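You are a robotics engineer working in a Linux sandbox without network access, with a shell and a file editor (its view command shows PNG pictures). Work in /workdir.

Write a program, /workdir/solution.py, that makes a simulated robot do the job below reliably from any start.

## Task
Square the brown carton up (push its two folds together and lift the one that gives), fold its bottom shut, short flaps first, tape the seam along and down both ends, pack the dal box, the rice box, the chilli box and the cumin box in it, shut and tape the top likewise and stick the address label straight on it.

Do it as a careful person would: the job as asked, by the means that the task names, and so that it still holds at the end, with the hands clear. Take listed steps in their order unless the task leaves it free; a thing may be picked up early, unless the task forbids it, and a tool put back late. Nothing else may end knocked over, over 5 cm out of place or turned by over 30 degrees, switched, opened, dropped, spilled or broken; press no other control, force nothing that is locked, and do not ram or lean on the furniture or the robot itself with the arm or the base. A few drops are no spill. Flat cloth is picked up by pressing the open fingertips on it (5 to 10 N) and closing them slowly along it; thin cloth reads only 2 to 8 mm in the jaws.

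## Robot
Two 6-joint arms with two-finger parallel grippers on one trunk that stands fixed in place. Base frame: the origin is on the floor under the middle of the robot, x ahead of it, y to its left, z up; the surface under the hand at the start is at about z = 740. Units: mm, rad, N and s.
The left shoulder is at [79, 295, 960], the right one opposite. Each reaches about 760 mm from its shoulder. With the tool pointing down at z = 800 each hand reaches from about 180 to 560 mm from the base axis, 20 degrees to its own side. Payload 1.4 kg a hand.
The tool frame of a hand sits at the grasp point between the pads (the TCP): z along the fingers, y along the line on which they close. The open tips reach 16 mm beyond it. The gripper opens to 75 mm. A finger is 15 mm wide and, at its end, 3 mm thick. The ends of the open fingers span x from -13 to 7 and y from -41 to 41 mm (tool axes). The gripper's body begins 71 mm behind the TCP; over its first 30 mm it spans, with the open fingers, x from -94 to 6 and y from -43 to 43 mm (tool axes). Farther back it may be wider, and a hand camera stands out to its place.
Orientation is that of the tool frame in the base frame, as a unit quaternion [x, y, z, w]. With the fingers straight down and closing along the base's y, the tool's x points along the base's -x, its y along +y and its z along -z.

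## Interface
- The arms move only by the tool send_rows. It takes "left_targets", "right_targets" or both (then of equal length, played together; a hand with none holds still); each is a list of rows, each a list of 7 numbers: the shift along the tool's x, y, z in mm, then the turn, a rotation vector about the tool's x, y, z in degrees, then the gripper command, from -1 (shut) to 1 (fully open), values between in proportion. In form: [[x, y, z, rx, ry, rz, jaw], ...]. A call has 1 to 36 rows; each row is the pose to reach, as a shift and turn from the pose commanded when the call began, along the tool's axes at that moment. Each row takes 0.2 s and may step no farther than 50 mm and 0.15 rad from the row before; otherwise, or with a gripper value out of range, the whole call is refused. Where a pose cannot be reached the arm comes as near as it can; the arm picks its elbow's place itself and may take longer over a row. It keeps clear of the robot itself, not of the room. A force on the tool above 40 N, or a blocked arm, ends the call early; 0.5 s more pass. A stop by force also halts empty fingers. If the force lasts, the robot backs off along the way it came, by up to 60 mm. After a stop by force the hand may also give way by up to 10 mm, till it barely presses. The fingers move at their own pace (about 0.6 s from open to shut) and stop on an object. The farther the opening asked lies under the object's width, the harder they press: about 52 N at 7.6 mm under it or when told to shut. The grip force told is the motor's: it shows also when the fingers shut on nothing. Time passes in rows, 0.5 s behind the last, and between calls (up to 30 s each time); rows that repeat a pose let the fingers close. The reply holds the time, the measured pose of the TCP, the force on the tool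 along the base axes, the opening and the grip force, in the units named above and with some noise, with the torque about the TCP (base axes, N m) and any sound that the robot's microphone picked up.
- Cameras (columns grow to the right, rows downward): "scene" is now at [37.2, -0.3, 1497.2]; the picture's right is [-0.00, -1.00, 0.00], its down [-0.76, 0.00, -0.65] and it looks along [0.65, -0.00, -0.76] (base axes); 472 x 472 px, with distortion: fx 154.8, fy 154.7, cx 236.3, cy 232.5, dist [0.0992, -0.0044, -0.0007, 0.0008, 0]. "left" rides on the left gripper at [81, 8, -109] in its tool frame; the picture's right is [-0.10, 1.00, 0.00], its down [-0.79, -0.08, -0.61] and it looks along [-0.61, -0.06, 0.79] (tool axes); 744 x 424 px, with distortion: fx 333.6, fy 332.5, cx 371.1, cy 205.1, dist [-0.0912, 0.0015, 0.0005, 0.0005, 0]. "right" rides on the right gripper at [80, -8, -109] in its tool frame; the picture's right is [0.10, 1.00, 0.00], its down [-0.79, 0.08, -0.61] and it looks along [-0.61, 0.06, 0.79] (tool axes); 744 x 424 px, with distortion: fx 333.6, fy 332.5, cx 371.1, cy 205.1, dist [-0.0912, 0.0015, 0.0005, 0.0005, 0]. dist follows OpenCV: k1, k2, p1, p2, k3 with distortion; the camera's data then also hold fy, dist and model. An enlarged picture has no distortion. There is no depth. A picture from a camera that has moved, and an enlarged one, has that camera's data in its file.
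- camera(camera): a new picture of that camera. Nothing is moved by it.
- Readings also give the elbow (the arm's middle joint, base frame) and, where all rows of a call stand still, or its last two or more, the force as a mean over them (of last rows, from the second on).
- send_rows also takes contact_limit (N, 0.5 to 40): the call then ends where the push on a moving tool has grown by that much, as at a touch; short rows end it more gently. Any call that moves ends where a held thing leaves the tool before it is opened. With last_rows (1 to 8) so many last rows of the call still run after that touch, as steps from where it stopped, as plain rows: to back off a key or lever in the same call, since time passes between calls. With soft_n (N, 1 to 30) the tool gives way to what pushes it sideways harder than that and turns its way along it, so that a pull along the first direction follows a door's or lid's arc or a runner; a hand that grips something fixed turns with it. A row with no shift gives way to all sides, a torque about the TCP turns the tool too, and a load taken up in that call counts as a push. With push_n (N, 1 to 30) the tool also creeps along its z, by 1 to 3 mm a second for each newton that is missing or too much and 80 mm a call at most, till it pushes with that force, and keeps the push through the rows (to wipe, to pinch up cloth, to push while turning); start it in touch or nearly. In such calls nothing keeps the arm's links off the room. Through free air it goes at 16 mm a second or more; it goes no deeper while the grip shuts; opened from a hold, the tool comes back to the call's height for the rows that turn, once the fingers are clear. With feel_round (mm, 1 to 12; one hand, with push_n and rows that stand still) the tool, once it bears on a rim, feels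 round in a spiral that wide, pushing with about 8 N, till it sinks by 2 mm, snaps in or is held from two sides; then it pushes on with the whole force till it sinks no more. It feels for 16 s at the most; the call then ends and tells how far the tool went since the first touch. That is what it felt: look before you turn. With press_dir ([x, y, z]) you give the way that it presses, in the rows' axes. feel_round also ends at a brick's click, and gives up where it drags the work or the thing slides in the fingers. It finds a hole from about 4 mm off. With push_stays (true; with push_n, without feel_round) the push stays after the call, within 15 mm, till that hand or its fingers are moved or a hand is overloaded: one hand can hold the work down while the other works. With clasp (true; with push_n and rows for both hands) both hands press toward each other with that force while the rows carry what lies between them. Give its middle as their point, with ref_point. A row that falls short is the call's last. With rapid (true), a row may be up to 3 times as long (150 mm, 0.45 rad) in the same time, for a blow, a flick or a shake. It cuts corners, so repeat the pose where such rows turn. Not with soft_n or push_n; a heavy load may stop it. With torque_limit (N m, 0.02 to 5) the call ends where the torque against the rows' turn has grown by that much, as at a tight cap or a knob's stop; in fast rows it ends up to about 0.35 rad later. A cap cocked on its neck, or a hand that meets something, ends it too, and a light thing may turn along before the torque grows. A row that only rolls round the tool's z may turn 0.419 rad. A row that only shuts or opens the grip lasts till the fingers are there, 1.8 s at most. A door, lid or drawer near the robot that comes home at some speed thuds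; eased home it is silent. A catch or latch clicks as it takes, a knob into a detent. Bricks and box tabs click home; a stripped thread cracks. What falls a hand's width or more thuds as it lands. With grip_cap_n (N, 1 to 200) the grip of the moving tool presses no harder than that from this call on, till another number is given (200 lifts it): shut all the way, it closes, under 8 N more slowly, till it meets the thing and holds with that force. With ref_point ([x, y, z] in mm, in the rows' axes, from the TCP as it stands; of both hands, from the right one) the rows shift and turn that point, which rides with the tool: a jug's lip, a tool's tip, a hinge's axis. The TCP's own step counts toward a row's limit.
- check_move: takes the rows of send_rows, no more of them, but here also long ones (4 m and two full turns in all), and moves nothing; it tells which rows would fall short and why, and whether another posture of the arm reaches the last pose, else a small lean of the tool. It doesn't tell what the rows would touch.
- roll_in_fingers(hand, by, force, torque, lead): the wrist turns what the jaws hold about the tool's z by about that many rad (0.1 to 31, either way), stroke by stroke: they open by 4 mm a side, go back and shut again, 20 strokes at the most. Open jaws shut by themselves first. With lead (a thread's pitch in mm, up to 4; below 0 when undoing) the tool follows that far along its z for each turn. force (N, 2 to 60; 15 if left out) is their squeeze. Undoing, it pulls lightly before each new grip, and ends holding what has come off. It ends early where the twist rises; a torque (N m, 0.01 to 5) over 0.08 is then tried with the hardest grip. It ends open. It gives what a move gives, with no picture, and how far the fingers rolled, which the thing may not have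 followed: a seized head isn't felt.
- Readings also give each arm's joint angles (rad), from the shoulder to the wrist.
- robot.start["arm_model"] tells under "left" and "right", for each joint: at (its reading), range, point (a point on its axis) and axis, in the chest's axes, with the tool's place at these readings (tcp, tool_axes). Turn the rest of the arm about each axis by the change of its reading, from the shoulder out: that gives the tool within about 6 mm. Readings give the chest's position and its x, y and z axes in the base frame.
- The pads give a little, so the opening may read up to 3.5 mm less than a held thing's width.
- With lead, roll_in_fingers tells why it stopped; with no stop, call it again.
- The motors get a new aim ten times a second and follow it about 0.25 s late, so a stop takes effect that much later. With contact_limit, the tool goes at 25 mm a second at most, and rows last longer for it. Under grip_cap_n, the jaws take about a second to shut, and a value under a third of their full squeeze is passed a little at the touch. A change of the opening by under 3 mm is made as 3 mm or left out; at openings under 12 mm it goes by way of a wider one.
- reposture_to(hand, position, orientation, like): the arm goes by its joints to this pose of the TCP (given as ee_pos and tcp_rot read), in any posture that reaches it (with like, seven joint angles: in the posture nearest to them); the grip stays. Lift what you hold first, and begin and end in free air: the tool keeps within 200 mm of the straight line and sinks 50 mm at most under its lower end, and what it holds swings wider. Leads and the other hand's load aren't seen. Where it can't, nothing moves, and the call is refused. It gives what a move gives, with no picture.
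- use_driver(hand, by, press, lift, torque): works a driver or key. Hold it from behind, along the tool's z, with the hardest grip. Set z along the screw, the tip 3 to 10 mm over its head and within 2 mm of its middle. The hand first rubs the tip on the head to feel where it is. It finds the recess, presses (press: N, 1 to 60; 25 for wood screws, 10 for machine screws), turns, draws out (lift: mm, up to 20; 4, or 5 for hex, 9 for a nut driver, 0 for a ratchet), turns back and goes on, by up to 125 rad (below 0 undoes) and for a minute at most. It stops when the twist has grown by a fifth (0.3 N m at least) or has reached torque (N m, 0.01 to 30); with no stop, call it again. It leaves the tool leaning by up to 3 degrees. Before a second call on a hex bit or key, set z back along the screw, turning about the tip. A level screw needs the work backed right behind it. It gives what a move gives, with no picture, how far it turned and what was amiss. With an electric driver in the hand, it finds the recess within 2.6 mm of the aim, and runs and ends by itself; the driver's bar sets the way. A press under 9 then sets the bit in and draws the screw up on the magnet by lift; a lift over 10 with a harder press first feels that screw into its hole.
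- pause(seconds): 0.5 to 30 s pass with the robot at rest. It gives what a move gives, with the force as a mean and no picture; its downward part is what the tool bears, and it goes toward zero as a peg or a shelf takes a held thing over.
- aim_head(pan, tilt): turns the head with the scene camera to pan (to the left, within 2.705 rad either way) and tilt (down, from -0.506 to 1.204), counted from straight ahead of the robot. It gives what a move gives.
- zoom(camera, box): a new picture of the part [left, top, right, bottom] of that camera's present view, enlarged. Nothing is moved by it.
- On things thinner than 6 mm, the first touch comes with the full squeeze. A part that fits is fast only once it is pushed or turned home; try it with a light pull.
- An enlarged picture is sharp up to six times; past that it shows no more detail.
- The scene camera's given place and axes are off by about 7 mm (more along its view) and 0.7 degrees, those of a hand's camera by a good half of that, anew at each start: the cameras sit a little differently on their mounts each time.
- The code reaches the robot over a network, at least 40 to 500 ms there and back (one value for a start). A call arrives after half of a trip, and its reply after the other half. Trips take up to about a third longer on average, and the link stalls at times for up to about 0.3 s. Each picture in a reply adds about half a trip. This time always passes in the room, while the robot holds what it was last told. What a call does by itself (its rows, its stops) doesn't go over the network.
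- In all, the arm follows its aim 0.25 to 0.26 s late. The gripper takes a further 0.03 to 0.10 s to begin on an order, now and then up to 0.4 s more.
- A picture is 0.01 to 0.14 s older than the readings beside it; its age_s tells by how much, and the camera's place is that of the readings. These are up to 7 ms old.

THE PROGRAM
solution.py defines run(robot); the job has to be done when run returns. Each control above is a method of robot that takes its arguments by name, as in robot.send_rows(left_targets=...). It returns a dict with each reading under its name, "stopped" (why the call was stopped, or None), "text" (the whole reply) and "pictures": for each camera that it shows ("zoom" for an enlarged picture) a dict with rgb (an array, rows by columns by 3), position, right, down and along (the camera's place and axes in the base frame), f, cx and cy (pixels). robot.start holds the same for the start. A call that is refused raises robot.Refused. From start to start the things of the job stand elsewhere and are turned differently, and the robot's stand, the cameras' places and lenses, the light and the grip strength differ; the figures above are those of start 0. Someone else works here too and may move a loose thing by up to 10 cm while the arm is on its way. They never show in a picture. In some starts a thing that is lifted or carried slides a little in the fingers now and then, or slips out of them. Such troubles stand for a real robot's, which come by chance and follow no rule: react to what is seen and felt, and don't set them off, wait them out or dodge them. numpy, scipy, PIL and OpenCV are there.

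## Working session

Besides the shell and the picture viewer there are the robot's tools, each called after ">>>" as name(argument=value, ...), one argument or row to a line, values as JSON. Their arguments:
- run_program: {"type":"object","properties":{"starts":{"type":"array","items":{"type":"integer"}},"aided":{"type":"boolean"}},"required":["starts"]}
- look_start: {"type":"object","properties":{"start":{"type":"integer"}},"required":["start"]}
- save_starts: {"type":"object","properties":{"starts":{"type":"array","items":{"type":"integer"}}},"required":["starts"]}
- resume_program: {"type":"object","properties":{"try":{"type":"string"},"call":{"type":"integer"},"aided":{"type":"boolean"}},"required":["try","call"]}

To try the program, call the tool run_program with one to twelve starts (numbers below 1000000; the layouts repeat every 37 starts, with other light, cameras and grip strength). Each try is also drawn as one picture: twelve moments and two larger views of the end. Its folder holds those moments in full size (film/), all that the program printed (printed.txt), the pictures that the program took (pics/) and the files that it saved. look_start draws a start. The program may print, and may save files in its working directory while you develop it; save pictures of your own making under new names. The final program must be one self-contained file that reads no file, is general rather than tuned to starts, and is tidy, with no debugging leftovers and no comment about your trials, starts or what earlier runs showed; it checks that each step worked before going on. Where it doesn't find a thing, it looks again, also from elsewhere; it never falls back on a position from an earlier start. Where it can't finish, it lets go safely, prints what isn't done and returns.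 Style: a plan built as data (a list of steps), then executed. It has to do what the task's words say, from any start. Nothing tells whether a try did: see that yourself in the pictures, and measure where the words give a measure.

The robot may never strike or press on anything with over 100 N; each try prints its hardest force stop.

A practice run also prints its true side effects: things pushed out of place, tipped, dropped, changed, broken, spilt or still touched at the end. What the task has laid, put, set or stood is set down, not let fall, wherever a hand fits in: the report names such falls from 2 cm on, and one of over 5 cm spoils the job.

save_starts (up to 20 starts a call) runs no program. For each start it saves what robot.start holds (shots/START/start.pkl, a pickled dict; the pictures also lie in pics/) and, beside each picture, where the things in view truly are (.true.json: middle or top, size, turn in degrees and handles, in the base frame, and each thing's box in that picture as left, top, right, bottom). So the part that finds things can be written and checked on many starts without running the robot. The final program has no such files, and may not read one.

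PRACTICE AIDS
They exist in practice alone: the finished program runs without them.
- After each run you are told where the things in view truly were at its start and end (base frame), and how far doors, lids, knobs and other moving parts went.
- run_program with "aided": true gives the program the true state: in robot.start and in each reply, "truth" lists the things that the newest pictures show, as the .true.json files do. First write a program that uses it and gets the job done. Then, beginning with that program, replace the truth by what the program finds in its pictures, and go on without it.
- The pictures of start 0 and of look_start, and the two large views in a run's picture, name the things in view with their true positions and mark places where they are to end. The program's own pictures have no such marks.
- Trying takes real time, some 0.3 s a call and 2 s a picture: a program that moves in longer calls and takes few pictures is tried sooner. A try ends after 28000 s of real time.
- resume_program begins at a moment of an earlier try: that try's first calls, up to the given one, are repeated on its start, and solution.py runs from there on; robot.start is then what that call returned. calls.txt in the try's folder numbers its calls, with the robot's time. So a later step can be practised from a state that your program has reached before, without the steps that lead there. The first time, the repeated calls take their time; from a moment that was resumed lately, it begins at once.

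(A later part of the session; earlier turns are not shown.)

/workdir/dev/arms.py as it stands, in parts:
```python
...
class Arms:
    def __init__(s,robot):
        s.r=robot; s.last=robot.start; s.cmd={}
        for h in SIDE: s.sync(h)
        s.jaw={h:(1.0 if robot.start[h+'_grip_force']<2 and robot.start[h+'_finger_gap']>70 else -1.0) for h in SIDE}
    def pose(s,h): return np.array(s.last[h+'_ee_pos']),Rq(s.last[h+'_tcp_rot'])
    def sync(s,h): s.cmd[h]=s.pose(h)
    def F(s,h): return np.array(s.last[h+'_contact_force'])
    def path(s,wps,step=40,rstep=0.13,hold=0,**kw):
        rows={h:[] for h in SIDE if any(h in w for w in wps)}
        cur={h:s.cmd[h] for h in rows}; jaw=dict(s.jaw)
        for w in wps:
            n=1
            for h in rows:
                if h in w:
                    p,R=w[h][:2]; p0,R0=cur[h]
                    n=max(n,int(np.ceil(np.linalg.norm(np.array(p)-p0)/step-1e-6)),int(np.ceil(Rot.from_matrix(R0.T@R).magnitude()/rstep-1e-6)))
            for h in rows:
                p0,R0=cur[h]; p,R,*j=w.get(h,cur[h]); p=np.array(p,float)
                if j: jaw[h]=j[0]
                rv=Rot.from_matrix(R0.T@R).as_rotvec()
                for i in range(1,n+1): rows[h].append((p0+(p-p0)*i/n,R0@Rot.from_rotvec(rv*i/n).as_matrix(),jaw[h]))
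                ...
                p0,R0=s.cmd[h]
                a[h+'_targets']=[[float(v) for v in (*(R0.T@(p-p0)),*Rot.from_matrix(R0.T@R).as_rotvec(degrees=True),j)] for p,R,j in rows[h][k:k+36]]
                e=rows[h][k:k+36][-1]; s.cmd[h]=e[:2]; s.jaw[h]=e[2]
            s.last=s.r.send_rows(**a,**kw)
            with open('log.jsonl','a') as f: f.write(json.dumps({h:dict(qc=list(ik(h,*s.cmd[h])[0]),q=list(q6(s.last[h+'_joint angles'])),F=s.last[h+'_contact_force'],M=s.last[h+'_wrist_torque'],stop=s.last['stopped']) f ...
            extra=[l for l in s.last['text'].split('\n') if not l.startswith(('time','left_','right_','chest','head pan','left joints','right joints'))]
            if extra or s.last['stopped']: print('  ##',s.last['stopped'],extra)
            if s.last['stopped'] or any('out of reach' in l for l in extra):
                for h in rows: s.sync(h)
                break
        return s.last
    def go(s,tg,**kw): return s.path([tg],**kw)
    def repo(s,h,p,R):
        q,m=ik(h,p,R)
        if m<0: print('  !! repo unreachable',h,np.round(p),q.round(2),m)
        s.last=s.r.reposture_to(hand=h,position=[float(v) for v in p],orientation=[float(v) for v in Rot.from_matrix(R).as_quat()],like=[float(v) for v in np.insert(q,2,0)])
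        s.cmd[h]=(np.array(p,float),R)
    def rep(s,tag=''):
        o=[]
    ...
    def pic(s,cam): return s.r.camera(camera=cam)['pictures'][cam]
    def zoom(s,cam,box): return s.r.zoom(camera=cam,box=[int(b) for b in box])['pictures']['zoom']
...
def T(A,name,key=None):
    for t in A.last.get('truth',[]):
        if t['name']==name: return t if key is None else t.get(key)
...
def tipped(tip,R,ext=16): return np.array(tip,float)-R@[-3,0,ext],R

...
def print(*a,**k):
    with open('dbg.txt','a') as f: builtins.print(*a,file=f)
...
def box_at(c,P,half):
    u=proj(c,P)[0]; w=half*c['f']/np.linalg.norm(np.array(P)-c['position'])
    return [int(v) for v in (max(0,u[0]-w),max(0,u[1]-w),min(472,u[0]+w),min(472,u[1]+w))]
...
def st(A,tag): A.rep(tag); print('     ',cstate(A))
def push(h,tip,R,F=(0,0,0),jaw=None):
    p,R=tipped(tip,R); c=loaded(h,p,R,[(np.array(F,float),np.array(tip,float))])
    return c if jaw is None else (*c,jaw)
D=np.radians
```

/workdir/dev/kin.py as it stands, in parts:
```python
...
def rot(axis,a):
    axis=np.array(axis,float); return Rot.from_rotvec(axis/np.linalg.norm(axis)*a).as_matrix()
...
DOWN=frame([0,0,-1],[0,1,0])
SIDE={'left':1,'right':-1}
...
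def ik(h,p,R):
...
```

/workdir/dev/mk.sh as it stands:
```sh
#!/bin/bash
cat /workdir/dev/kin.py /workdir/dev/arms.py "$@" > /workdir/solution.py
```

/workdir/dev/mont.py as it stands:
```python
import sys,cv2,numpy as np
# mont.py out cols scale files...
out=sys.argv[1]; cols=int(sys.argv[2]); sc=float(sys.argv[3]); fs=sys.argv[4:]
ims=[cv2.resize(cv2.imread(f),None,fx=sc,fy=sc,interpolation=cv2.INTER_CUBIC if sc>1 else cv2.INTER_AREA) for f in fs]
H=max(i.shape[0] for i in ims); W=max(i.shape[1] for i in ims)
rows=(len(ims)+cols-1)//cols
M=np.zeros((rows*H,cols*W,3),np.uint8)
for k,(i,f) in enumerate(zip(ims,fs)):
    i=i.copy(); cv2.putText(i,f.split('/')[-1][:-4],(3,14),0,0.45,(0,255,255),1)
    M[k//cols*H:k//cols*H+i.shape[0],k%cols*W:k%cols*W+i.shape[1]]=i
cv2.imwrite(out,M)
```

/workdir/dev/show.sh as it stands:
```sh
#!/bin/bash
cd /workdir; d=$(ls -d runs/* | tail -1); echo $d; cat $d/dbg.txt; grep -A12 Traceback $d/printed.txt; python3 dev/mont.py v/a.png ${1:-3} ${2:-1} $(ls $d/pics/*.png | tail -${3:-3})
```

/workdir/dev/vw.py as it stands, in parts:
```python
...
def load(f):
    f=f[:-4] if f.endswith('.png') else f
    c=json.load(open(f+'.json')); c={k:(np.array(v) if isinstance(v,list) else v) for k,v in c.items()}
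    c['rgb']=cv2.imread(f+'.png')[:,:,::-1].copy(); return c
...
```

>>> resume_program(
  try="022_start12",
  call=15,
  aided=true,
)

```text
start 12: the program ran to its end; ended at 48 s after 11 calls; force stops 0; side effects: none; picture: runs/023_start12/film.png
truly, at the start (base frame, mm): brown carton middle [379.0, -32.0, 742.0], turned -85.0 degrees; dal box middle [372.0, 301.0, 773.0], turned 47.0 degrees; brown carton inside top [335.0, -36.0, 828.0], turned -85.0 degrees; rice box middle [541.0, 344.0, 773.0], turned 143.0 degrees; chilli box middle [516.0, 163.0, 770.0], turned 87.0 degrees; cumin box middle [664.0, 269.0, 770.0], turned -35.0 degrees; address label middle [658.0, -371.0, 815.0], turned -91.0 degrees; brown carton left bottom flap middle [286.0, -6.0, 749.0], turned to 0.0 degrees (shut 90.0, open 0.0); brown carton front bottom flap middle [286.0, -41.0, 742.0], turned to 0.0 degrees (shut 90.0, open 0.0); brown carton left wall middle [376.0, 3.0, 749.0], turned to 2.0 degrees (shut 90.0, open 0.0); brown carton back bottom flap middle [301.0, -210.0, 752.0], turned to 0.0 degrees (shut 90.0, open 0.0); brown carton back wall middle [394.0, -202.0, 752.0], turned to 178.0 degrees (shut 90.0, open 0.0); brown carton left top flap middle [465.0, 11.0, 749.0], turned to 0.0 degrees (shut 90.0, open 0.0); brown carton front top flap middle [473.0, -24.0, 742.0], turned to 0.0 degrees (shut 90.0, open 0.0); brown carton back top flap middle [488.0, -193.0, 752.0], turned to 0.0 degrees (shut 90.0, open 0.0)
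truly, at the end (base frame, mm): brown carton middle [388.0, -131.0, 742.0], turned -85.0 degrees; dal box middle [372.0, 301.0, 773.0], turned 47.0 degrees; brown carton inside top [344.0, -135.0, 828.0], turned -85.0 degrees; rice box middle [541.0, 344.0, 773.0], turned 143.0 degrees; chilli box middle [516.0, 163.0, 770.0], turned 87.0 degrees; cumin box middle [664.0, 269.0, 770.0], turned -35.0 degrees; address label middle [658.0, -371.0, 815.0], turned -91.0 degrees; brown carton right wall middle [400.0, -269.0, 827.0], turned to 78.8 degrees (shut 90.0, open 0.0); brown carton right bottom flap middle [310.0, -276.0, 827.0], turned to -0.0 degrees (shut 90.0, open 0.0); brown carton back wall middle [391.0, -164.0, 912.0], turned to 101.2 degrees (shut 90.0, open 0.0); brown carton back bottom flap middle [297.0, -171.0, 912.0], turned to 0.0 degrees (shut 90.0, open 0.0); brown carton left wall middle [380.0, -26.0, 827.0], turned to 78.8 degrees (shut 90.0, open 0.0); brown carton left bottom flap middle [290.0, -33.0, 827.0], turned to -0.0 degrees (shut 90.0, open 0.0); brown carton right top flap middle [489.0, -262.0, 827.0], turned to -0.0 degrees (shut 90.0, open 0.0); brown carton back top flap middle [485.0, -156.0, 912.0], turned to 0.0 degrees (shut 90.0, open 0.0); brown carton left top flap middle [469.0, -19.0, 827.0], turned to -0.0 degrees (shut 90.0, open 0.0)
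truly, parts that move: brown carton left bottom flap turns from 90 (shut) to 0 (open) degrees: 0 at the start, 0 to 0 on the way, -0 at the end; brown carton front bottom flap turns from 90 (shut) to 0 (open) degrees: 0 at the start, 0 to 0 on the way, 0 at the end; brown carton left wall turns from 90 (shut) to 0 (open) degrees: 2 at the start, 2 to 135 on the way, 78.8 at the end; brown carton back bottom flap turns from 90 (shut) to 0 (open) degrees: 0 at the start, 0 to 0 on the way, 0 at the end; brown carton back wall turns from 90 (shut) to 0 (open) degrees: 178 at the start, 45 to 178 on the way, 101.2 at the end; brown carton left top flap turns from 90 (shut) to 0 (open) degrees: 0 at the start, 0 to 0 on the way, -0 at the end; brown carton front top flap turns from 90 (shut) to 0 (open) degrees: 0 at the start, 0 to 0 on the way, 0 at the end; brown carton back top flap turns from 90 (shut) to 0 (open) degrees: 0 at the start, 0 to 0 on the way, 0 at the end
```

```bash
cd /workdir; dev/show.sh 3 1 3
```

```text
runs/023_start12
free t=34 l p[363. 119. 769.] e[-0.1  0.   0. ] r[0. 0. 0.] F[ 0.4 -0.4 -1.3] g0.0/38 | r p[ 412. -347.  946.] e[ 3.5 -2.  -7.1] r[-5.8 -1.4  1. ] F[-1.6  0.7 -1.4] g0.0/39
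      C:([396,-159,742],-83,0) i:([352,-165,828],-83,None) lw:81 rw:81 bw:99 lbf:-0 rbf:-0 bbf:0 ltf:-0 rtf:-0 btf:0
clasp t=40 l p[342. -54. 852.] e[ 0.   7.5 -3.1] r[1.  0.2 0.6] F[-0.6  2.4 -0.1] g0.0/39 | r p[ 375. -317.  826.] e[ 10.9 -23.5 -16.8] r[-7.4 -2.9  1. ] F[ 0.6 -3.  -0.7] g0.0/38
      C:([395,-154,743],-82,0) i:([351,-159,829],-82,None) lw:72.1 rw:72.1 bw:107.9 lbf:-0 rbf:-0 fbf:0 bbf:0 ltf:-0 rtf:-0
up30 t=41 l p[343. -57. 886.] e[ 0.3  5.3 -1.8] r[ 0.5 -0.4  0.5] F[ 0.3  1.6 -1.1] g0.0/39 | r p[ 370. -310.  855.] e[  5.2 -16.8 -19.6] r[-7.1 -1.5  1.4] F[-0.6 -0.7 -1.2] g0.0/39
      C:([393,-149,756],-83,7) i:([347,-144,842],-83,None) lw:66.4 rw:66.4 bw:113.6 lbf:-0 rbf:-0 fbf:0 bbf:0 ltf:-0 rtf:-0
up70 t=43 l p[339. -58. 925.] e[-2.5  3.5 -2.1] r[ 0.3 -0.5  0.1] F[ 0.9 -0.2 -0.5] g0.0/38 | r p[ 369. -306.  896.] e[  3.4 -11.9 -18.7] r[-6.6 -1.   1.5] F[-0.6 -1.2 -0.7] g0.0/39
      C:([391,-146,767],-83,12) i:([345,-134,851],-83,None) lw:65 rw:65 bw:115 lbf:-0 rbf:-0 bbf:0 ltf:-0 rtf:-0 btf:0
up110 t=45 l p[339. -58. 966.] e[-1.8  2.2 -0.5] r[-0.  -0.8  0.1] F[ 0.4  0.2 -0.5] g0.0/38 | r p[ 368. -300.  938.] e[  2.2  -5.6 -17. ] r[-6.  -1.   1.4] F[-0.9 -0.5 -0.5] g0.0/39
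      C:([388,-131,742],-85,0) i:([344,-135,828],-85,None) lw:78.8 rw:78.8 bw:101.2 lbf:-0 rbf:-0 bbf:0 ltf:-0 rtf:-0 btf:0
light t=47 l p[338. -53. 960.] e[-3.  -0.   2.8] r[-0.5 -0.6 -0.4] F[-0.2 -0.1 -0.5] g0.0/39 | r p[ 372. -305.  938.] e[  2.9  -3.1 -13.4] r[-4.9 -0.9  1.2] F[ 0.5  0.  -0.2] g0.0/38
      C:([388,-131,742],-85,0) i:([344,-135,828],-85,None) lw:78.8 rw:78.8 bw:101.2 lbf:-0 rbf:-0 bbf:0 ltf:-0 rtf:-0 btf:0
```

View /workdir/v/a.png

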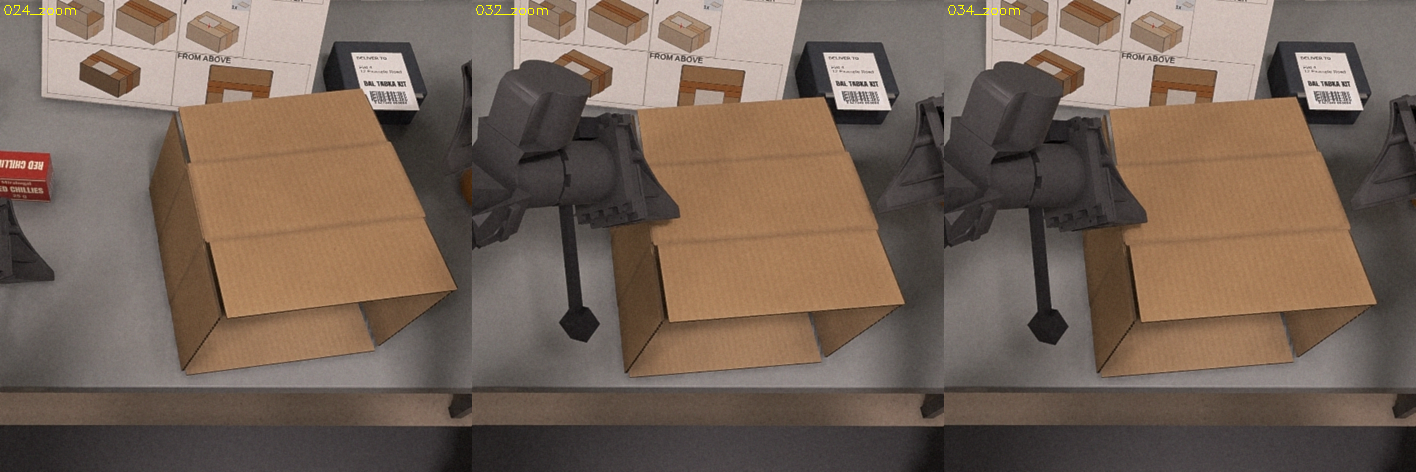

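```bash
cd /workdir; python3 - <<'E'
s=open('dev/arms.py').read()
s=s.replace("""else -1.0) for h in SIDE}
""","""else -1.0) for h in SIDE}
        s.mem={}
        if robot.start['time']>0: s.restore()
    def key(s): return tuple(np.round(np.r_[s.last['left_ee_pos'],s.last['right_ee_pos']]))
    def save(s):
        with open('state.pkl','ab') as f: pickle.dump((s.last['time'],s.key(),s.cmd,s.jaw,s.mem),f)
    def restore(s):
        import glob; best=None
        for fn in sorted(glob.glob('/workdir/runs/*/state.pkl'))[::-1]:
            with open(fn,'rb') as f:
                while True:
                    try: e=pickle.load(f)
                    except EOFError: break
                    if -0.01<s.last['time']-e[0]<4 and np.abs(np.array(e[1])-s.key()).max()<3 and (best is None or e[0]>best[0]): best=e
        print('restored',best and best[0],s.last['time'])
        if best: s.cmd,s.jaw,s.mem=best[2:]
""")
s=s.replace("""                for h in rows: s.sync(h)
                break
        return s.last""","""                for h in rows: s.sync(h)
                break
        s.save()
        return s.last""")
s=s.replace("""        s.cmd[h]=(np.array(p,float),R)
""","""        s.cmd[h]=(np.array(p,float),R); s.save()
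""")
open('dev/arms.py','w').write(s)
E
cat > dev/e8.py <<'E'
def run(robot):
    A=Arms(robot)
    lean=lambda a,f=0:Rz@rot([0,1,0],D(-f))@rot([1,0,0],D(a))@DOWN
    t=T(A,'brown carton') or dict(yaw=-83,centre=[396,-159,742]); Rz=rot([0,0,1],np.radians(t['yaw']+90)); C=np.array(t['centre'])*[1,1,0]; th=81
    W=lambda y,z,x=0:C+Rz@[x,y,z]
    A.repo('right',*tipped(W(-210,880),lean(35,20)));A.repo('left',*tipped(W(200,830),lean(-35,20)))
    c=A.pic('scene'); BOX=box_at(c,W(0,830),300)
    def cl(x,z,out=0,F=0,sh=np.zeros(3),w=0):
        o={}
        for h,s in SIDE.items():
            o[h]=push(h,W(s*(122+out)-(z-744)/np.tan(D(th)),z,x)+Rz@sh,lean(-48*s,15),Rz@[0,-s*F,w])
        return o
    A.path([cl(-30,830,50),cl(-30,775,30),cl(-30,775,0,1)],step=20,hold=1); st(A,'touch'); A.go(cl(-30,775,0,7),step=8,hold=1); st(A,'clasp')
    for x,z in ((5,40),(20,80),(40,110),(80,140)):
        A.go(cl(-30,775,0,7,np.array([x,0,z]),0.3),step=12,hold=1); st(A,'up%d'%z)
        A.zoom('scene',BOX)
    A.go(cl(-30,775,0,4,np.array([x,0,z]),0.5),step=15,hold=5); st(A,'light');A.zoom('scene',BOX)
E
dev/mk.sh dev/e8.py;  cat $(ls -d runs/* | tail -1)/calls.txt | tail -12 | tr '\n' ';'
```

```text
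15 29.8 s send_rows;16 30.1 s camera;17 33.6 s send_rows;18 33.9 s zoom;19 38.0 s send_rows;20 39.7 s send_rows;21 41.4 s send_rows;22 43.1 s send_rows;23 44.8 s send_rows;24 45.1 s zoom;25 47.3 s send_rows;26 47.6 s zoom;
```

>>> resume_program(
  try="023_start12",
  call=18,
  aided=true,
)

```text
start 12: the program ran to its end; ended at 54 s after 15 calls; force stops 0; side effects: none; picture: runs/024_start12/film.png
truly, at the start (base frame, mm): brown carton middle [379.0, -32.0, 742.0], turned -85.0 degrees; dal box middle [372.0, 301.0, 773.0], turned 47.0 degrees; brown carton inside top [335.0, -36.0, 828.0], turned -85.0 degrees; rice box middle [541.0, 344.0, 773.0], turned 143.0 degrees; chilli box middle [516.0, 163.0, 770.0], turned 87.0 degrees; cumin box middle [664.0, 269.0, 770.0], turned -35.0 degrees; address label middle [658.0, -371.0, 815.0], turned -91.0 degrees; brown carton left bottom flap middle [286.0, -6.0, 749.0], turned to 0.0 degrees (shut 90.0, open 0.0); brown carton front bottom flap middle [286.0, -41.0, 742.0], turned to 0.0 degrees (shut 90.0, open 0.0); brown carton left wall middle [376.0, 3.0, 749.0], turned to 2.0 degrees (shut 90.0, open 0.0); brown carton back bottom flap middle [301.0, -210.0, 752.0], turned to 0.0 degrees (shut 90.0, open 0.0); brown carton back wall middle [394.0, -202.0, 752.0], turned to 178.0 degrees (shut 90.0, open 0.0); brown carton left top flap middle [465.0, 11.0, 749.0], turned to 0.0 degrees (shut 90.0, open 0.0); brown carton front top flap middle [473.0, -24.0, 742.0], turned to 0.0 degrees (shut 90.0, open 0.0); brown carton back top flap middle [488.0, -193.0, 752.0], turned to 0.0 degrees (shut 90.0, open 0.0)
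truly, at the end (base frame, mm): brown carton middle [418.0, -83.0, 742.0], turned -74.0 degrees; dal box middle [372.0, 301.0, 773.0], turned 47.0 degrees; rice box middle [541.0, 344.0, 773.0], turned 143.0 degrees; chilli box middle [516.0, 163.0, 770.0], turned 87.0 degrees; cumin box middle [664.0, 269.0, 770.0], turned -35.0 degrees; address label middle [658.0, -371.0, 815.0], turned -91.0 degrees; brown carton back wall middle [431.0, -128.0, 909.0], turned to 106.0 degrees (shut 90.0, open 0.0); brown carton right wall middle [458.0, -223.0, 825.0], turned to 74.0 degrees (shut 90.0, open 0.0); brown carton back top flap middle [521.0, -102.0, 909.0], turned to 0.1 degrees (shut 90.0, open 0.0); brown carton left wall middle [391.0, 12.0, 826.0], turned to 74.0 degrees (shut 90.0, open 0.0); brown carton right bottom flap middle [372.0, -247.0, 825.0], turned to -0.0 degrees (shut 90.0, open 0.0); brown carton back bottom flap middle [341.0, -154.0, 909.0], turned to 0.1 degrees (shut 90.0, open 0.0); brown carton left top flap middle [478.0, 36.0, 826.0], turned to -0.0 degrees (shut 90.0, open 0.0); brown carton right top flap middle [545.0, -198.0, 825.0], turned to -0.0 degrees (shut 90.0, open 0.0); brown carton left bottom flap middle [305.0, -13.0, 826.0], turned to -0.0 degrees (shut 90.0, open 0.0); brown carton front top flap middle [509.0, -57.0, 742.0], turned to 0.0 degrees (shut 90.0, open 0.0)
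truly, parts that move: brown carton left bottom flap turns from 90 (shut) to 0 (open) degrees: 0 at the start, 0 to 0 on the way, -0 at the end; brown carton front bottom flap turns from 90 (shut) to 0 (open) degrees: 0 at the start, 0 to 0 on the way, -0 at the end; brown carton left wall turns from 90 (shut) to 0 (open) degrees: 2 at the start, 2 to 135 on the way, 74 at the end; brown carton back bottom flap turns from 90 (shut) to 0 (open) degrees: 0 at the start, 0 to 0.1 on the way, 0.1 at the end; brown carton back wall turns from 90 (shut) to 0 (open) degrees: 178 at the start, 45 to 178 on the way, 106 at the end; brown carton left top flap turns from 90 (shut) to 0 (open) degrees: 0 at the start, 0 to 0 on the way, -0 at the end; brown carton front top flap turns from 90 (shut) to 0 (open) degrees: 0 at the start, 0 to 0 on the way, 0 at the end; brown carton back top flap turns from 90 (shut) to 0 (open) degrees: 0 at the start, 0 to 0.1 on the way, 0.1 at the end
```

```bash
cd /workdir; dev/show.sh 5 0.7 5
```

```text
runs/024_start12
restored None 33.9
touch t=40 l p[345. -34. 787.] e[-0.9  4.5 -1.6] r[0.7 0.5 0.4] F[-1.9  2.3  1.3] g0.0/39 | r p[ 378. -304.  783.] e[ 2.5 -6.7 -3.5] r[-1.2 -0.9 -0.3] F[ 0.4 -1.5 -0.3] g0.0/39
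      C:([398,-157,742],-82,0) i:([354,-164,829],-82,None) lw:78.3 rw:78.3 bw:101.7 lbf:-0 rbf:-0 fbf:0 bbf:0 ltf:-0 rtf:-0
clasp t=42 l p[346. -38. 791.] e[ -4.6  21.4 -19.7] r[4.6 3.2 1.9] F[-0.1  7.4  1.5] g0.0/38 | r p[ 381. -304.  783.] e[ 14.8 -26.3 -12.9] r[-6.1 -4.9  0.2] F[ 0.  -6.6 -0.2] g0.0/38
      C:([399,-156,742],-81,0) i:([355,-162,829],-81,None) lw:72.7 rw:72.7 bw:107.3 lbf:-0 rbf:-0 fbf:0 bbf:0 ltf:-0 rtf:-0
up40 t=44 l p[356. -49. 844.] e[ 0.7 10.5 -8. ] r[1.8 0.9 0.9] F[0.  3.6 0.4] g0.0/39 | r p[ 379. -291.  828.] e[  6.8 -14.9  -8.8] r[-3.3 -2.  -0.2] F[-1.6 -3.1  0.2] g0.0/39
      C:([395,-143,766],-80,12) lw:57 rw:57 bw:123 lbf:-0 rbf:-0 fbf:0 bbf:0 ltf:-0 rtf:-0 btf:0
up80 t=46 l p[366. -55. 886.] e[-1.9  1.1 -4. ] r[0.4 0.7 0.2] F[-0.5  0.6 -1. ] g0.0/38 | r p[ 388. -279.  870.] e[-0.5 -4.5 -7.4] r[-1.4 -0.   0.2] F[ 0.1 -0.8 -0.7] g0.0/39
      C:([397,-132,783],-78,20) i:([348,-112,864],-78,None) lw:49 rw:49 bw:131 lbf:-0 rbf:-0 fbf:0 bbf:0 ltf:-0 rtf:-0
up110 t=49 l p[385. -52. 915.] e[-0.8  0.9 -4.1] r[0.5 0.3 0. ] F[-0.5  0.2 -0.8] g0.0/38 | r p[ 409. -276.  904.] e[ 0.5 -5.  -3.4] r[-1.2 -0.5  0.3] F[-0.7 -1.  -0.6] g0.0/39
      C:([407,-128,789],-75,23) i:([356,-106,870],-75,None) lw:49 rw:49 bw:131 lbf:-0 rbf:-0 bbf:0 ltf:-0 rtf:-0 btf:0
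up140 t=51 l p[422. -49. 948.] e[-0.7  0.1  2.2] r[-0.3 -0.1  0.4] F[-1.   0.3 -0.7] g0.0/39 | r p[ 449. -266.  938.] e[-0.1 -1.3  0. ] r[-0.8 -0.4  0.1] F[-1.7  0.7 -0.9] g0.0/39
      C:([418,-83,742],-74,0) lw:74 rw:74 bw:106 lbf:-0 rbf:-0 fbf:-0 bbf:0.1 ltf:-0 rtf:-0 btf:0.1
light t=54 l p[424. -42. 942.] e[ 0.  -1.6  3.6] r[-0.4 -0.4 -0. ] F[0.4 0.  0.1] g0.0/39 | r p[ 453. -274.  933.] e[ 0.1  0.8 -0.5] r[0.1 0.1 0.2] F[-0.2 -0.4 -0.4] g0.0/39
      C:([418,-83,742],-74,0) lw:74 rw:74 bw:106 lbf:-0 rbf:-0 fbf:-0 bbf:0.1 ltf:-0 rtf:-0 btf:0.1
```

View /workdir/v/a.png

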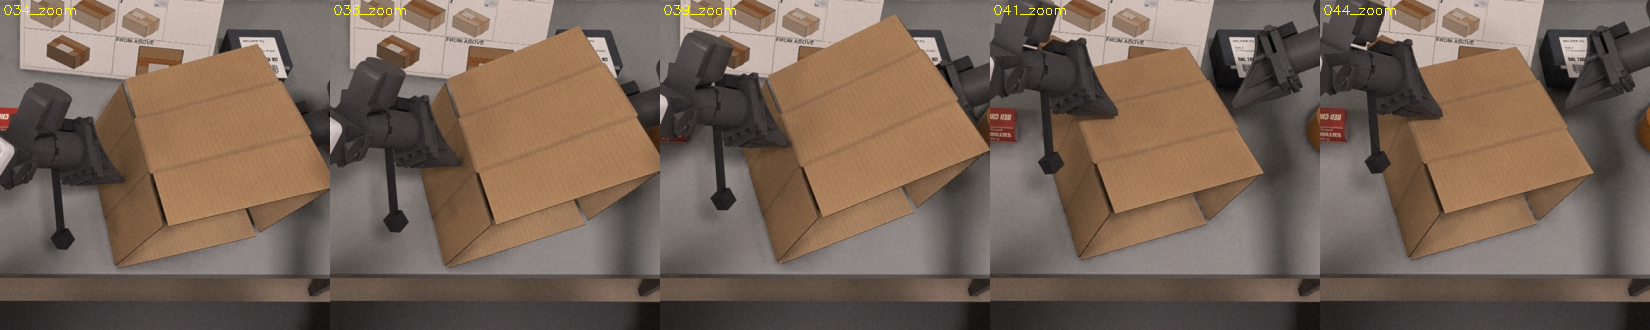

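```bash
cd /workdir
cat > dev/e9.py <<'E'
import os
def run(robot):
    A=Arms(robot); print(os.getcwd(),os.path.exists('/workdir/runs'))
    h='left'; A.go({'right':([350,-400,960],DOWN)})
    p0,R0=A.cmd[h]
    for pitch,yaw in ((25,0),(0,0),(90,0),(25,-40)):
      for y in (240,150,80,0):
        for z in (820,950):
            R=rot(Z,D(yaw))@rot([0,1,0],D(pitch-90))@DOWN
            rows=[[float(v) for v in (*(R0.T@(np.array([x,y,z])-p0)),*Rot.from_matrix(R0.T@R).as_rotvec(degrees=True),1)] for x in range(480,130,-10)]
            t=robot.check_move(left_targets=rows)['text']
            k=[x for x in range(480,130,-10) if ik(h,[x,y,z],R)[1]<0]
            print(pitch,yaw,y,z,'ikfail',k[:1],t[:260].replace('\n',' '))
E
dev/mk.sh dev/e9.py
```

```text
(no output)
```

>>> run_program(
  starts=[12],
  aided=true,
)

```text
start 12: the program ran to its end; ended at 14 s after 33 calls; force stops 0; side effects: none; picture: runs/025_start12/film.png
truly, at the start (base frame, mm): brown carton middle [379.0, -32.0, 742.0], turned -85.0 degrees; dal box middle [372.0, 301.0, 773.0], turned 47.0 degrees; brown carton inside top [335.0, -36.0, 828.0], turned -85.0 degrees; rice box middle [541.0, 344.0, 773.0], turned 143.0 degrees; chilli box middle [516.0, 163.0, 770.0], turned 87.0 degrees; cumin box middle [664.0, 269.0, 770.0], turned -35.0 degrees; address label middle [658.0, -371.0, 815.0], turned -91.0 degrees; brown carton left bottom flap middle [286.0, -6.0, 749.0], turned to 0.0 degrees (shut 90.0, open 0.0); brown carton front bottom flap middle [286.0, -41.0, 742.0], turned to 0.0 degrees (shut 90.0, open 0.0); brown carton left wall middle [376.0, 3.0, 749.0], turned to 2.0 degrees (shut 90.0, open 0.0); brown carton back bottom flap middle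 [301.0, -210.0, 752.0], turned to 0.0 degrees (shut 90.0, open 0.0); brown carton back wall middle [394.0, -202.0, 752.0], turned to 178.0 degrees (shut 90.0, open 0.0); brown carton left top flap middle [465.0, 11.0, 749.0], turned to 0.0 degrees (shut 90.0, open 0.0); brown carton front top flap middle [473.0, -24.0, 742.0], turned to 0.0 degrees (shut 90.0, open 0.0); brown carton back top flap middle [488.0, -193.0, 752.0], turned to 0.0 degrees (shut 90.0, open 0.0)
truly, at the end (base frame, mm): brown carton middle [379.0, -32.0, 742.0], turned -85.0 degrees; dal box middle [372.0, 301.0, 773.0], turned 47.0 degrees; brown carton inside top [335.0, -36.0, 828.0], turned -85.0 degrees; rice box middle [541.0, 344.0, 773.0], turned 143.0 degrees; chilli box middle [516.0, 163.0, 770.0], turned 87.0 degrees; cumin box middle [664.0, 269.0, 770.0], turned -35.0 degrees; address label middle [658.0, -371.0, 815.0], turned -91.0 degrees; brown carton right bottom flap middle [308.0, -245.0, 745.0], turned to -0.0 degrees (shut 90.0, open 0.0); red tape gun middle [470.0, -538.0, 769.0], turned 10.0 degrees; brown carton back bottom flap middle [301.0, -210.0, 752.0], turned to 0.0 degrees (shut 90.0, open 0.0); brown carton back wall middle [394.0, -202.0, 752.0], turned to 178.0 degrees (shut 90.0, open 0.0); brown carton back top flap middle [488.0, -193.0, 752.0], turned to 0.0 degrees (shut 90.0, open 0.0); brown carton left wall middle [376.0, 3.0, 749.0], turned to 2.0 degrees (shut 90.0, open 0.0); brown carton left bottom flap middle [286.0, -6.0, 749.0], turned to 0.0 degrees (shut 90.0, open 0.0); brown carton left top flap middle [465.0, 11.0, 749.0], turned to 0.0 degrees (shut 90.0, open 0.0); label feeder middle [684.0, -372.0, 777.0], turned -91.0 degrees
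truly, parts that move: brown carton left bottom flap turns from 90 (shut) to 0 (open) degrees: 0 at the start, 0 to 0 on the way, 0 at the end; brown carton front bottom flap turns from 90 (shut) to 0 (open) degrees: 0 at the start, 0 to 0 on the way, 0 at the end; brown carton left wall turns from 90 (shut) to 0 (open) degrees: 2 at the start, 2 to 2 on the way, 2 at the end; brown carton back bottom flap turns from 90 (shut) to 0 (open) degrees: 0 at the start, 0 to 0 on the way, 0 at the end; brown carton back wall turns from 90 (shut) to 0 (open) degrees: 178 at the start, 178 to 178 on the way, 178 at the end; brown carton left top flap turns from 90 (shut) to 0 (open) degrees: 0 at the start, 0 to 0 on the way, 0 at the end; brown carton front top flap turns from 90 (shut) to 0 (open) degrees: 0 at the start, 0 to 0 on the way, 0 at the end; brown carton back top flap turns from 90 (shut) to 0 (open) degrees: 0 at the start, 0 to 0 on the way, 0 at the end
```

```bash
cd /workdir; cat $(ls -d runs/* | tail -1)/dbg.txt | cut -c1-230
```

```text
/workdir/runs/025_start12 True
25 0 240 820 ikfail [350] left hand would fall short: row 15, 16, 17, 18, 19, 20, 21, 22, 23, 24, 25, 26, 27, 28, 29, 30, 31, 32, 33, 34, 35 (row 15: joint 3 at its end (1 is at the shoulder); short by 10.0 mm and 0.0 rad; no clea
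25 0 240 950 ikfail [180] left hand would fall short: row 23, 24, 25, 26, 27, 28, 29, 30, 31, 32, 33, 34, 35 (row 23: the arm would meet the robot's body; short by 9.0 mm and 0.0 rad; no clear posture reaches the last pose from he
25 0 150 820 ikfail [150] left hand would fall short: row 17, 18, 19, 20, 21, 22, 23, 24, 25, 26, 27, 28, 29, 30, 31, 32, 33, 34, 35 (row 17: the arm would meet the robot's body; short by 4.0 mm and 0.0 rad; no clear posture reach
25 0 150 950 ikfail [150] left hand would fall short: row 34, 35 (row 34: joint 6 at its end (1 is at the shoulder); short by 8.0 mm and 0.0 rad; no clear posture reaches the last pose from here; it does with the tool turned by [-
25 0 80 820 ikfail [140] left hand would fall short: row 17, 18, 19, 20, 21, 22, 23, 24, 25, 26, 27, 28, 29, 30, 31, 32, 33, 34, 35 (row 17: the arm would meet the robot's body; short by 4.0 mm and 0.0 rad; no clear posture reache
25 0 80 950 ikfail [140] left hand would fall short: row 34, 35 (row 34: the arm would meet the robot's body; short by 9.0 mm and 0.0 rad; no clear posture reaches the last pose from here; it does with the tool turned by [-0.105, 
25 0 0 820 ikfail [] left hand would fall short: row 17, 18, 19, 20, 21, 22, 23, 24, 25, 26, 27, 28, 29, 30, 31, 32, 33, 34, 35 (row 17: the arm would meet the robot's body; short by 4.0 mm and 0.0 rad; no clear posture reaches th
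25 0 0 950 ikfail [] left hand would fall short: row 33, 34, 35 (row 33: the arm would meet the robot's body; short by 5.0 mm and 0.0 rad; no clear posture reaches the last pose from here; it does with the tool turned by [-0.07, 0
0 0 240 820 ikfail [480] left hand would fall short: row 1, 2, 3, 4, 5, 6, 7, 8, 9, 10, 11, 12, 13, 14, 15, 16, 17, 18, 19, 20, 21, 22, 23, 24, 25, 26, 27, 28, 29, 30, 31, 32, 33, 34, 35 (row 1: joint 4 at its end (1 is at the sho
0 0 240 950 ikfail [380] left hand would fall short: row 11, 12, 13, 14, 15, 16, 17, 18, 19, 20, 21, 22, 23, 24, 25, 26, 27, 28, 29, 30, 31, 32, 33, 34, 35 (row 11: joint 3 at its end (1 is at the shoulder); short by 5.0 mm and 0.
0 0 150 820 ikfail [480] left hand would fall short: row 1, 2, 3, 4, 5, 6, 7, 8, 9, 10, 11, 12, 13, 14, 15, 16, 17, 18, 19, 20, 21, 22, 23, 24, 25, 26, 27, 28, 29, 30, 31, 32, 33, 34, 35 (row 1: joint 4 at its end (1 is at the sho
0 0 150 950 ikfail [310] left hand would fall short: row 20, 21, 22, 23, 24, 25, 26, 27, 28, 29, 30, 31, 32, 33, 34, 35 (row 20: joint 3 at its end (1 is at the shoulder); short by 11.0 mm and 0.0 rad; no clear posture reaches the
0 0 80 820 ikfail [480] left hand would fall short: row 1, 2, 3, 4, 5, 6, 7, 8, 9, 10, 11, 12, 13, 14, 15, 16, 17, 18, 19, 20, 21, 22, 23, 24, 25, 26, 27, 28, 29, 30, 31, 32, 33, 34, 35 (row 1: joint 4 at its end (1 is at the shou
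0 0 80 950 ikfail [230] left hand would fall short: row 20, 21, 22, 23, 24, 25, 26, 27, 28, 29, 30, 31, 32, 33, 34, 35 (row 20: the arm would meet the robot's body; short by 5.0 mm and 0.0 rad; no clear posture reaches the last po
0 0 0 820 ikfail [460] left hand would fall short: row 6, 7, 8, 9, 10, 11, 12, 13, 14, 15, 16, 17, 18, 19, 20, 21, 22, 23, 24, 25, 26, 27, 28, 29, 30, 31, 32, 33, 34, 35 (row 6: joint 4 at its end (1 is at the shoulder); short by 
0 0 0 950 ikfail [230] left hand would fall short: row 20, 21, 22, 23, 24, 25, 26, 27, 28, 29, 30, 31, 32, 33, 34, 35 (row 20: the arm would meet the robot's body; short by 5.0 mm and 0.0 rad; no clear posture reaches the last pos
90 0 240 820 ikfail [] left hand would fall short: row 29, 30, 31, 32, 33, 34, 35 (row 29: the arm would meet the robot's body; short by 11.0 mm and 0.0 rad; no clear posture reaches the last pose from here)
90 0 240 950 ikfail [480] left hand would fall short: row 1 (row 1: joint 4 at its end (1 is at the shoulder); short by 9.0 mm and 0.0 rad; another posture of the arm reaches the last pose)
90 0 150 820 ikfail [] left hand would fall short: row 33, 34, 35 (row 33: the arm would meet the robot's body; short by 11.0 mm and 0.0 rad; no clear posture reaches the last pose from here)
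90 0 150 950 ikfail [480] left hand would fall short: row 1, 2, 3 (row 1: joint 4 at its end (1 is at the shoulder); short by 44.0 mm and 0.0 rad; another posture of the arm reaches the last pose)
90 0 80 820 ikfail [] left hand would fall short: row 33, 34, 35 (row 33: the arm would meet the robot's body; short by 11.0 mm and 0.0 rad; no clear posture reaches the last pose from here)
90 0 80 950 ikfail [480] left hand would fall short: row 1, 2, 3, 4, 5, 6 (row 1: joint 4 at its end (1 is at the shoulder); short by 88.0 mm and 0.0 rad; another posture of the arm reaches the last pose)
90 0 0 820 ikfail [480] left hand would fall short: row 1, 2, 3, 33, 34, 35 (row 1: joint 4 at its end (1 is at the shoulder); short by 41.0 mm and 0.0 rad; no clear posture reaches the last pose from here)
90 0 0 950 ikfail [480] left hand would fall short: row 1, 2, 3, 4, 5, 6, 7, 8, 9, 10, 11 (row 1: joint 4 at its end (1 is at the shoulder); short by 145.0 mm and 0.0 rad; another posture of the arm reaches the last pose)
25 -40 240 820 ikfail [320] left hand would fall short: row 18, 19, 20, 21, 22, 23, 24, 25, 26, 27, 28, 29, 30, 31, 32, 33, 34, 35 (row 18: joint 3 at its end (1 is at the shoulder); short by 11.0 mm and 0.0 rad; no clear posture 
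25 -40 240 950 ikfail [180] left hand would fall short: row 27, 28, 29, 30, 31, 32, 33, 34, 35 (row 27: the arm would meet the robot's body; short by 10.0 mm and 0.0 rad; no clear posture reaches the last pose from here)
25 -40 150 820 ikfail [310] left hand would fall short: row 18, 19, 20, 21, 22, 23, 24, 25, 26, 27, 28, 29, 30, 31, 32, 33, 34, 35 (row 18: joint 3 at its end (1 is at the shoulder); short by 7.0 mm and 0.0 rad; no clear posture r
25 -40 150 950 ikfail [] left hand would fall short: row 27, 28, 29, 30, 31, 32, 33, 34, 35 (row 27: the arm would meet the robot's body; short by 5.0 mm and 0.0 rad; no clear posture reaches the last pose from here; it does with 
25 -40 80 820 ikfail [260] left hand would fall short: row 21, 22, 23, 24, 25, 26, 27, 28, 29, 30, 31, 32, 33, 34, 35 (row 21: the arm would meet the robot's body; short by 9.0 mm and 0.0 rad; no clear posture reaches the last pos
25 -40 80 950 ikfail [] every row is in reach
25 -40 0 820 ikfail [] left hand would fall short: row 21, 22, 23, 24, 25, 26, 27, 28, 29, 30, 31, 32, 33, 34, 35 (row 21: the arm would meet the robot's body; short by 9.0 mm and 0.0 rad; no clear posture reaches the last pose fr
25 -40 0 950 ikfail [] every row is in reach
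```

```bash
cd /workdir; ls; ls dev
```

```text
dev
pics
runs
shots
solution.py
start0
tools_list.py
v
arms.py
e1.py
e2.py
e3.py
e4.py
e5.py
e6.py
e7.py
e8.py
e9.py
fitk.py
kin.py
last.sh
lib0.py
mk.sh
mont.py
s1.py
s2.py
show.sh
t1.py
t2.py
vw.py
```

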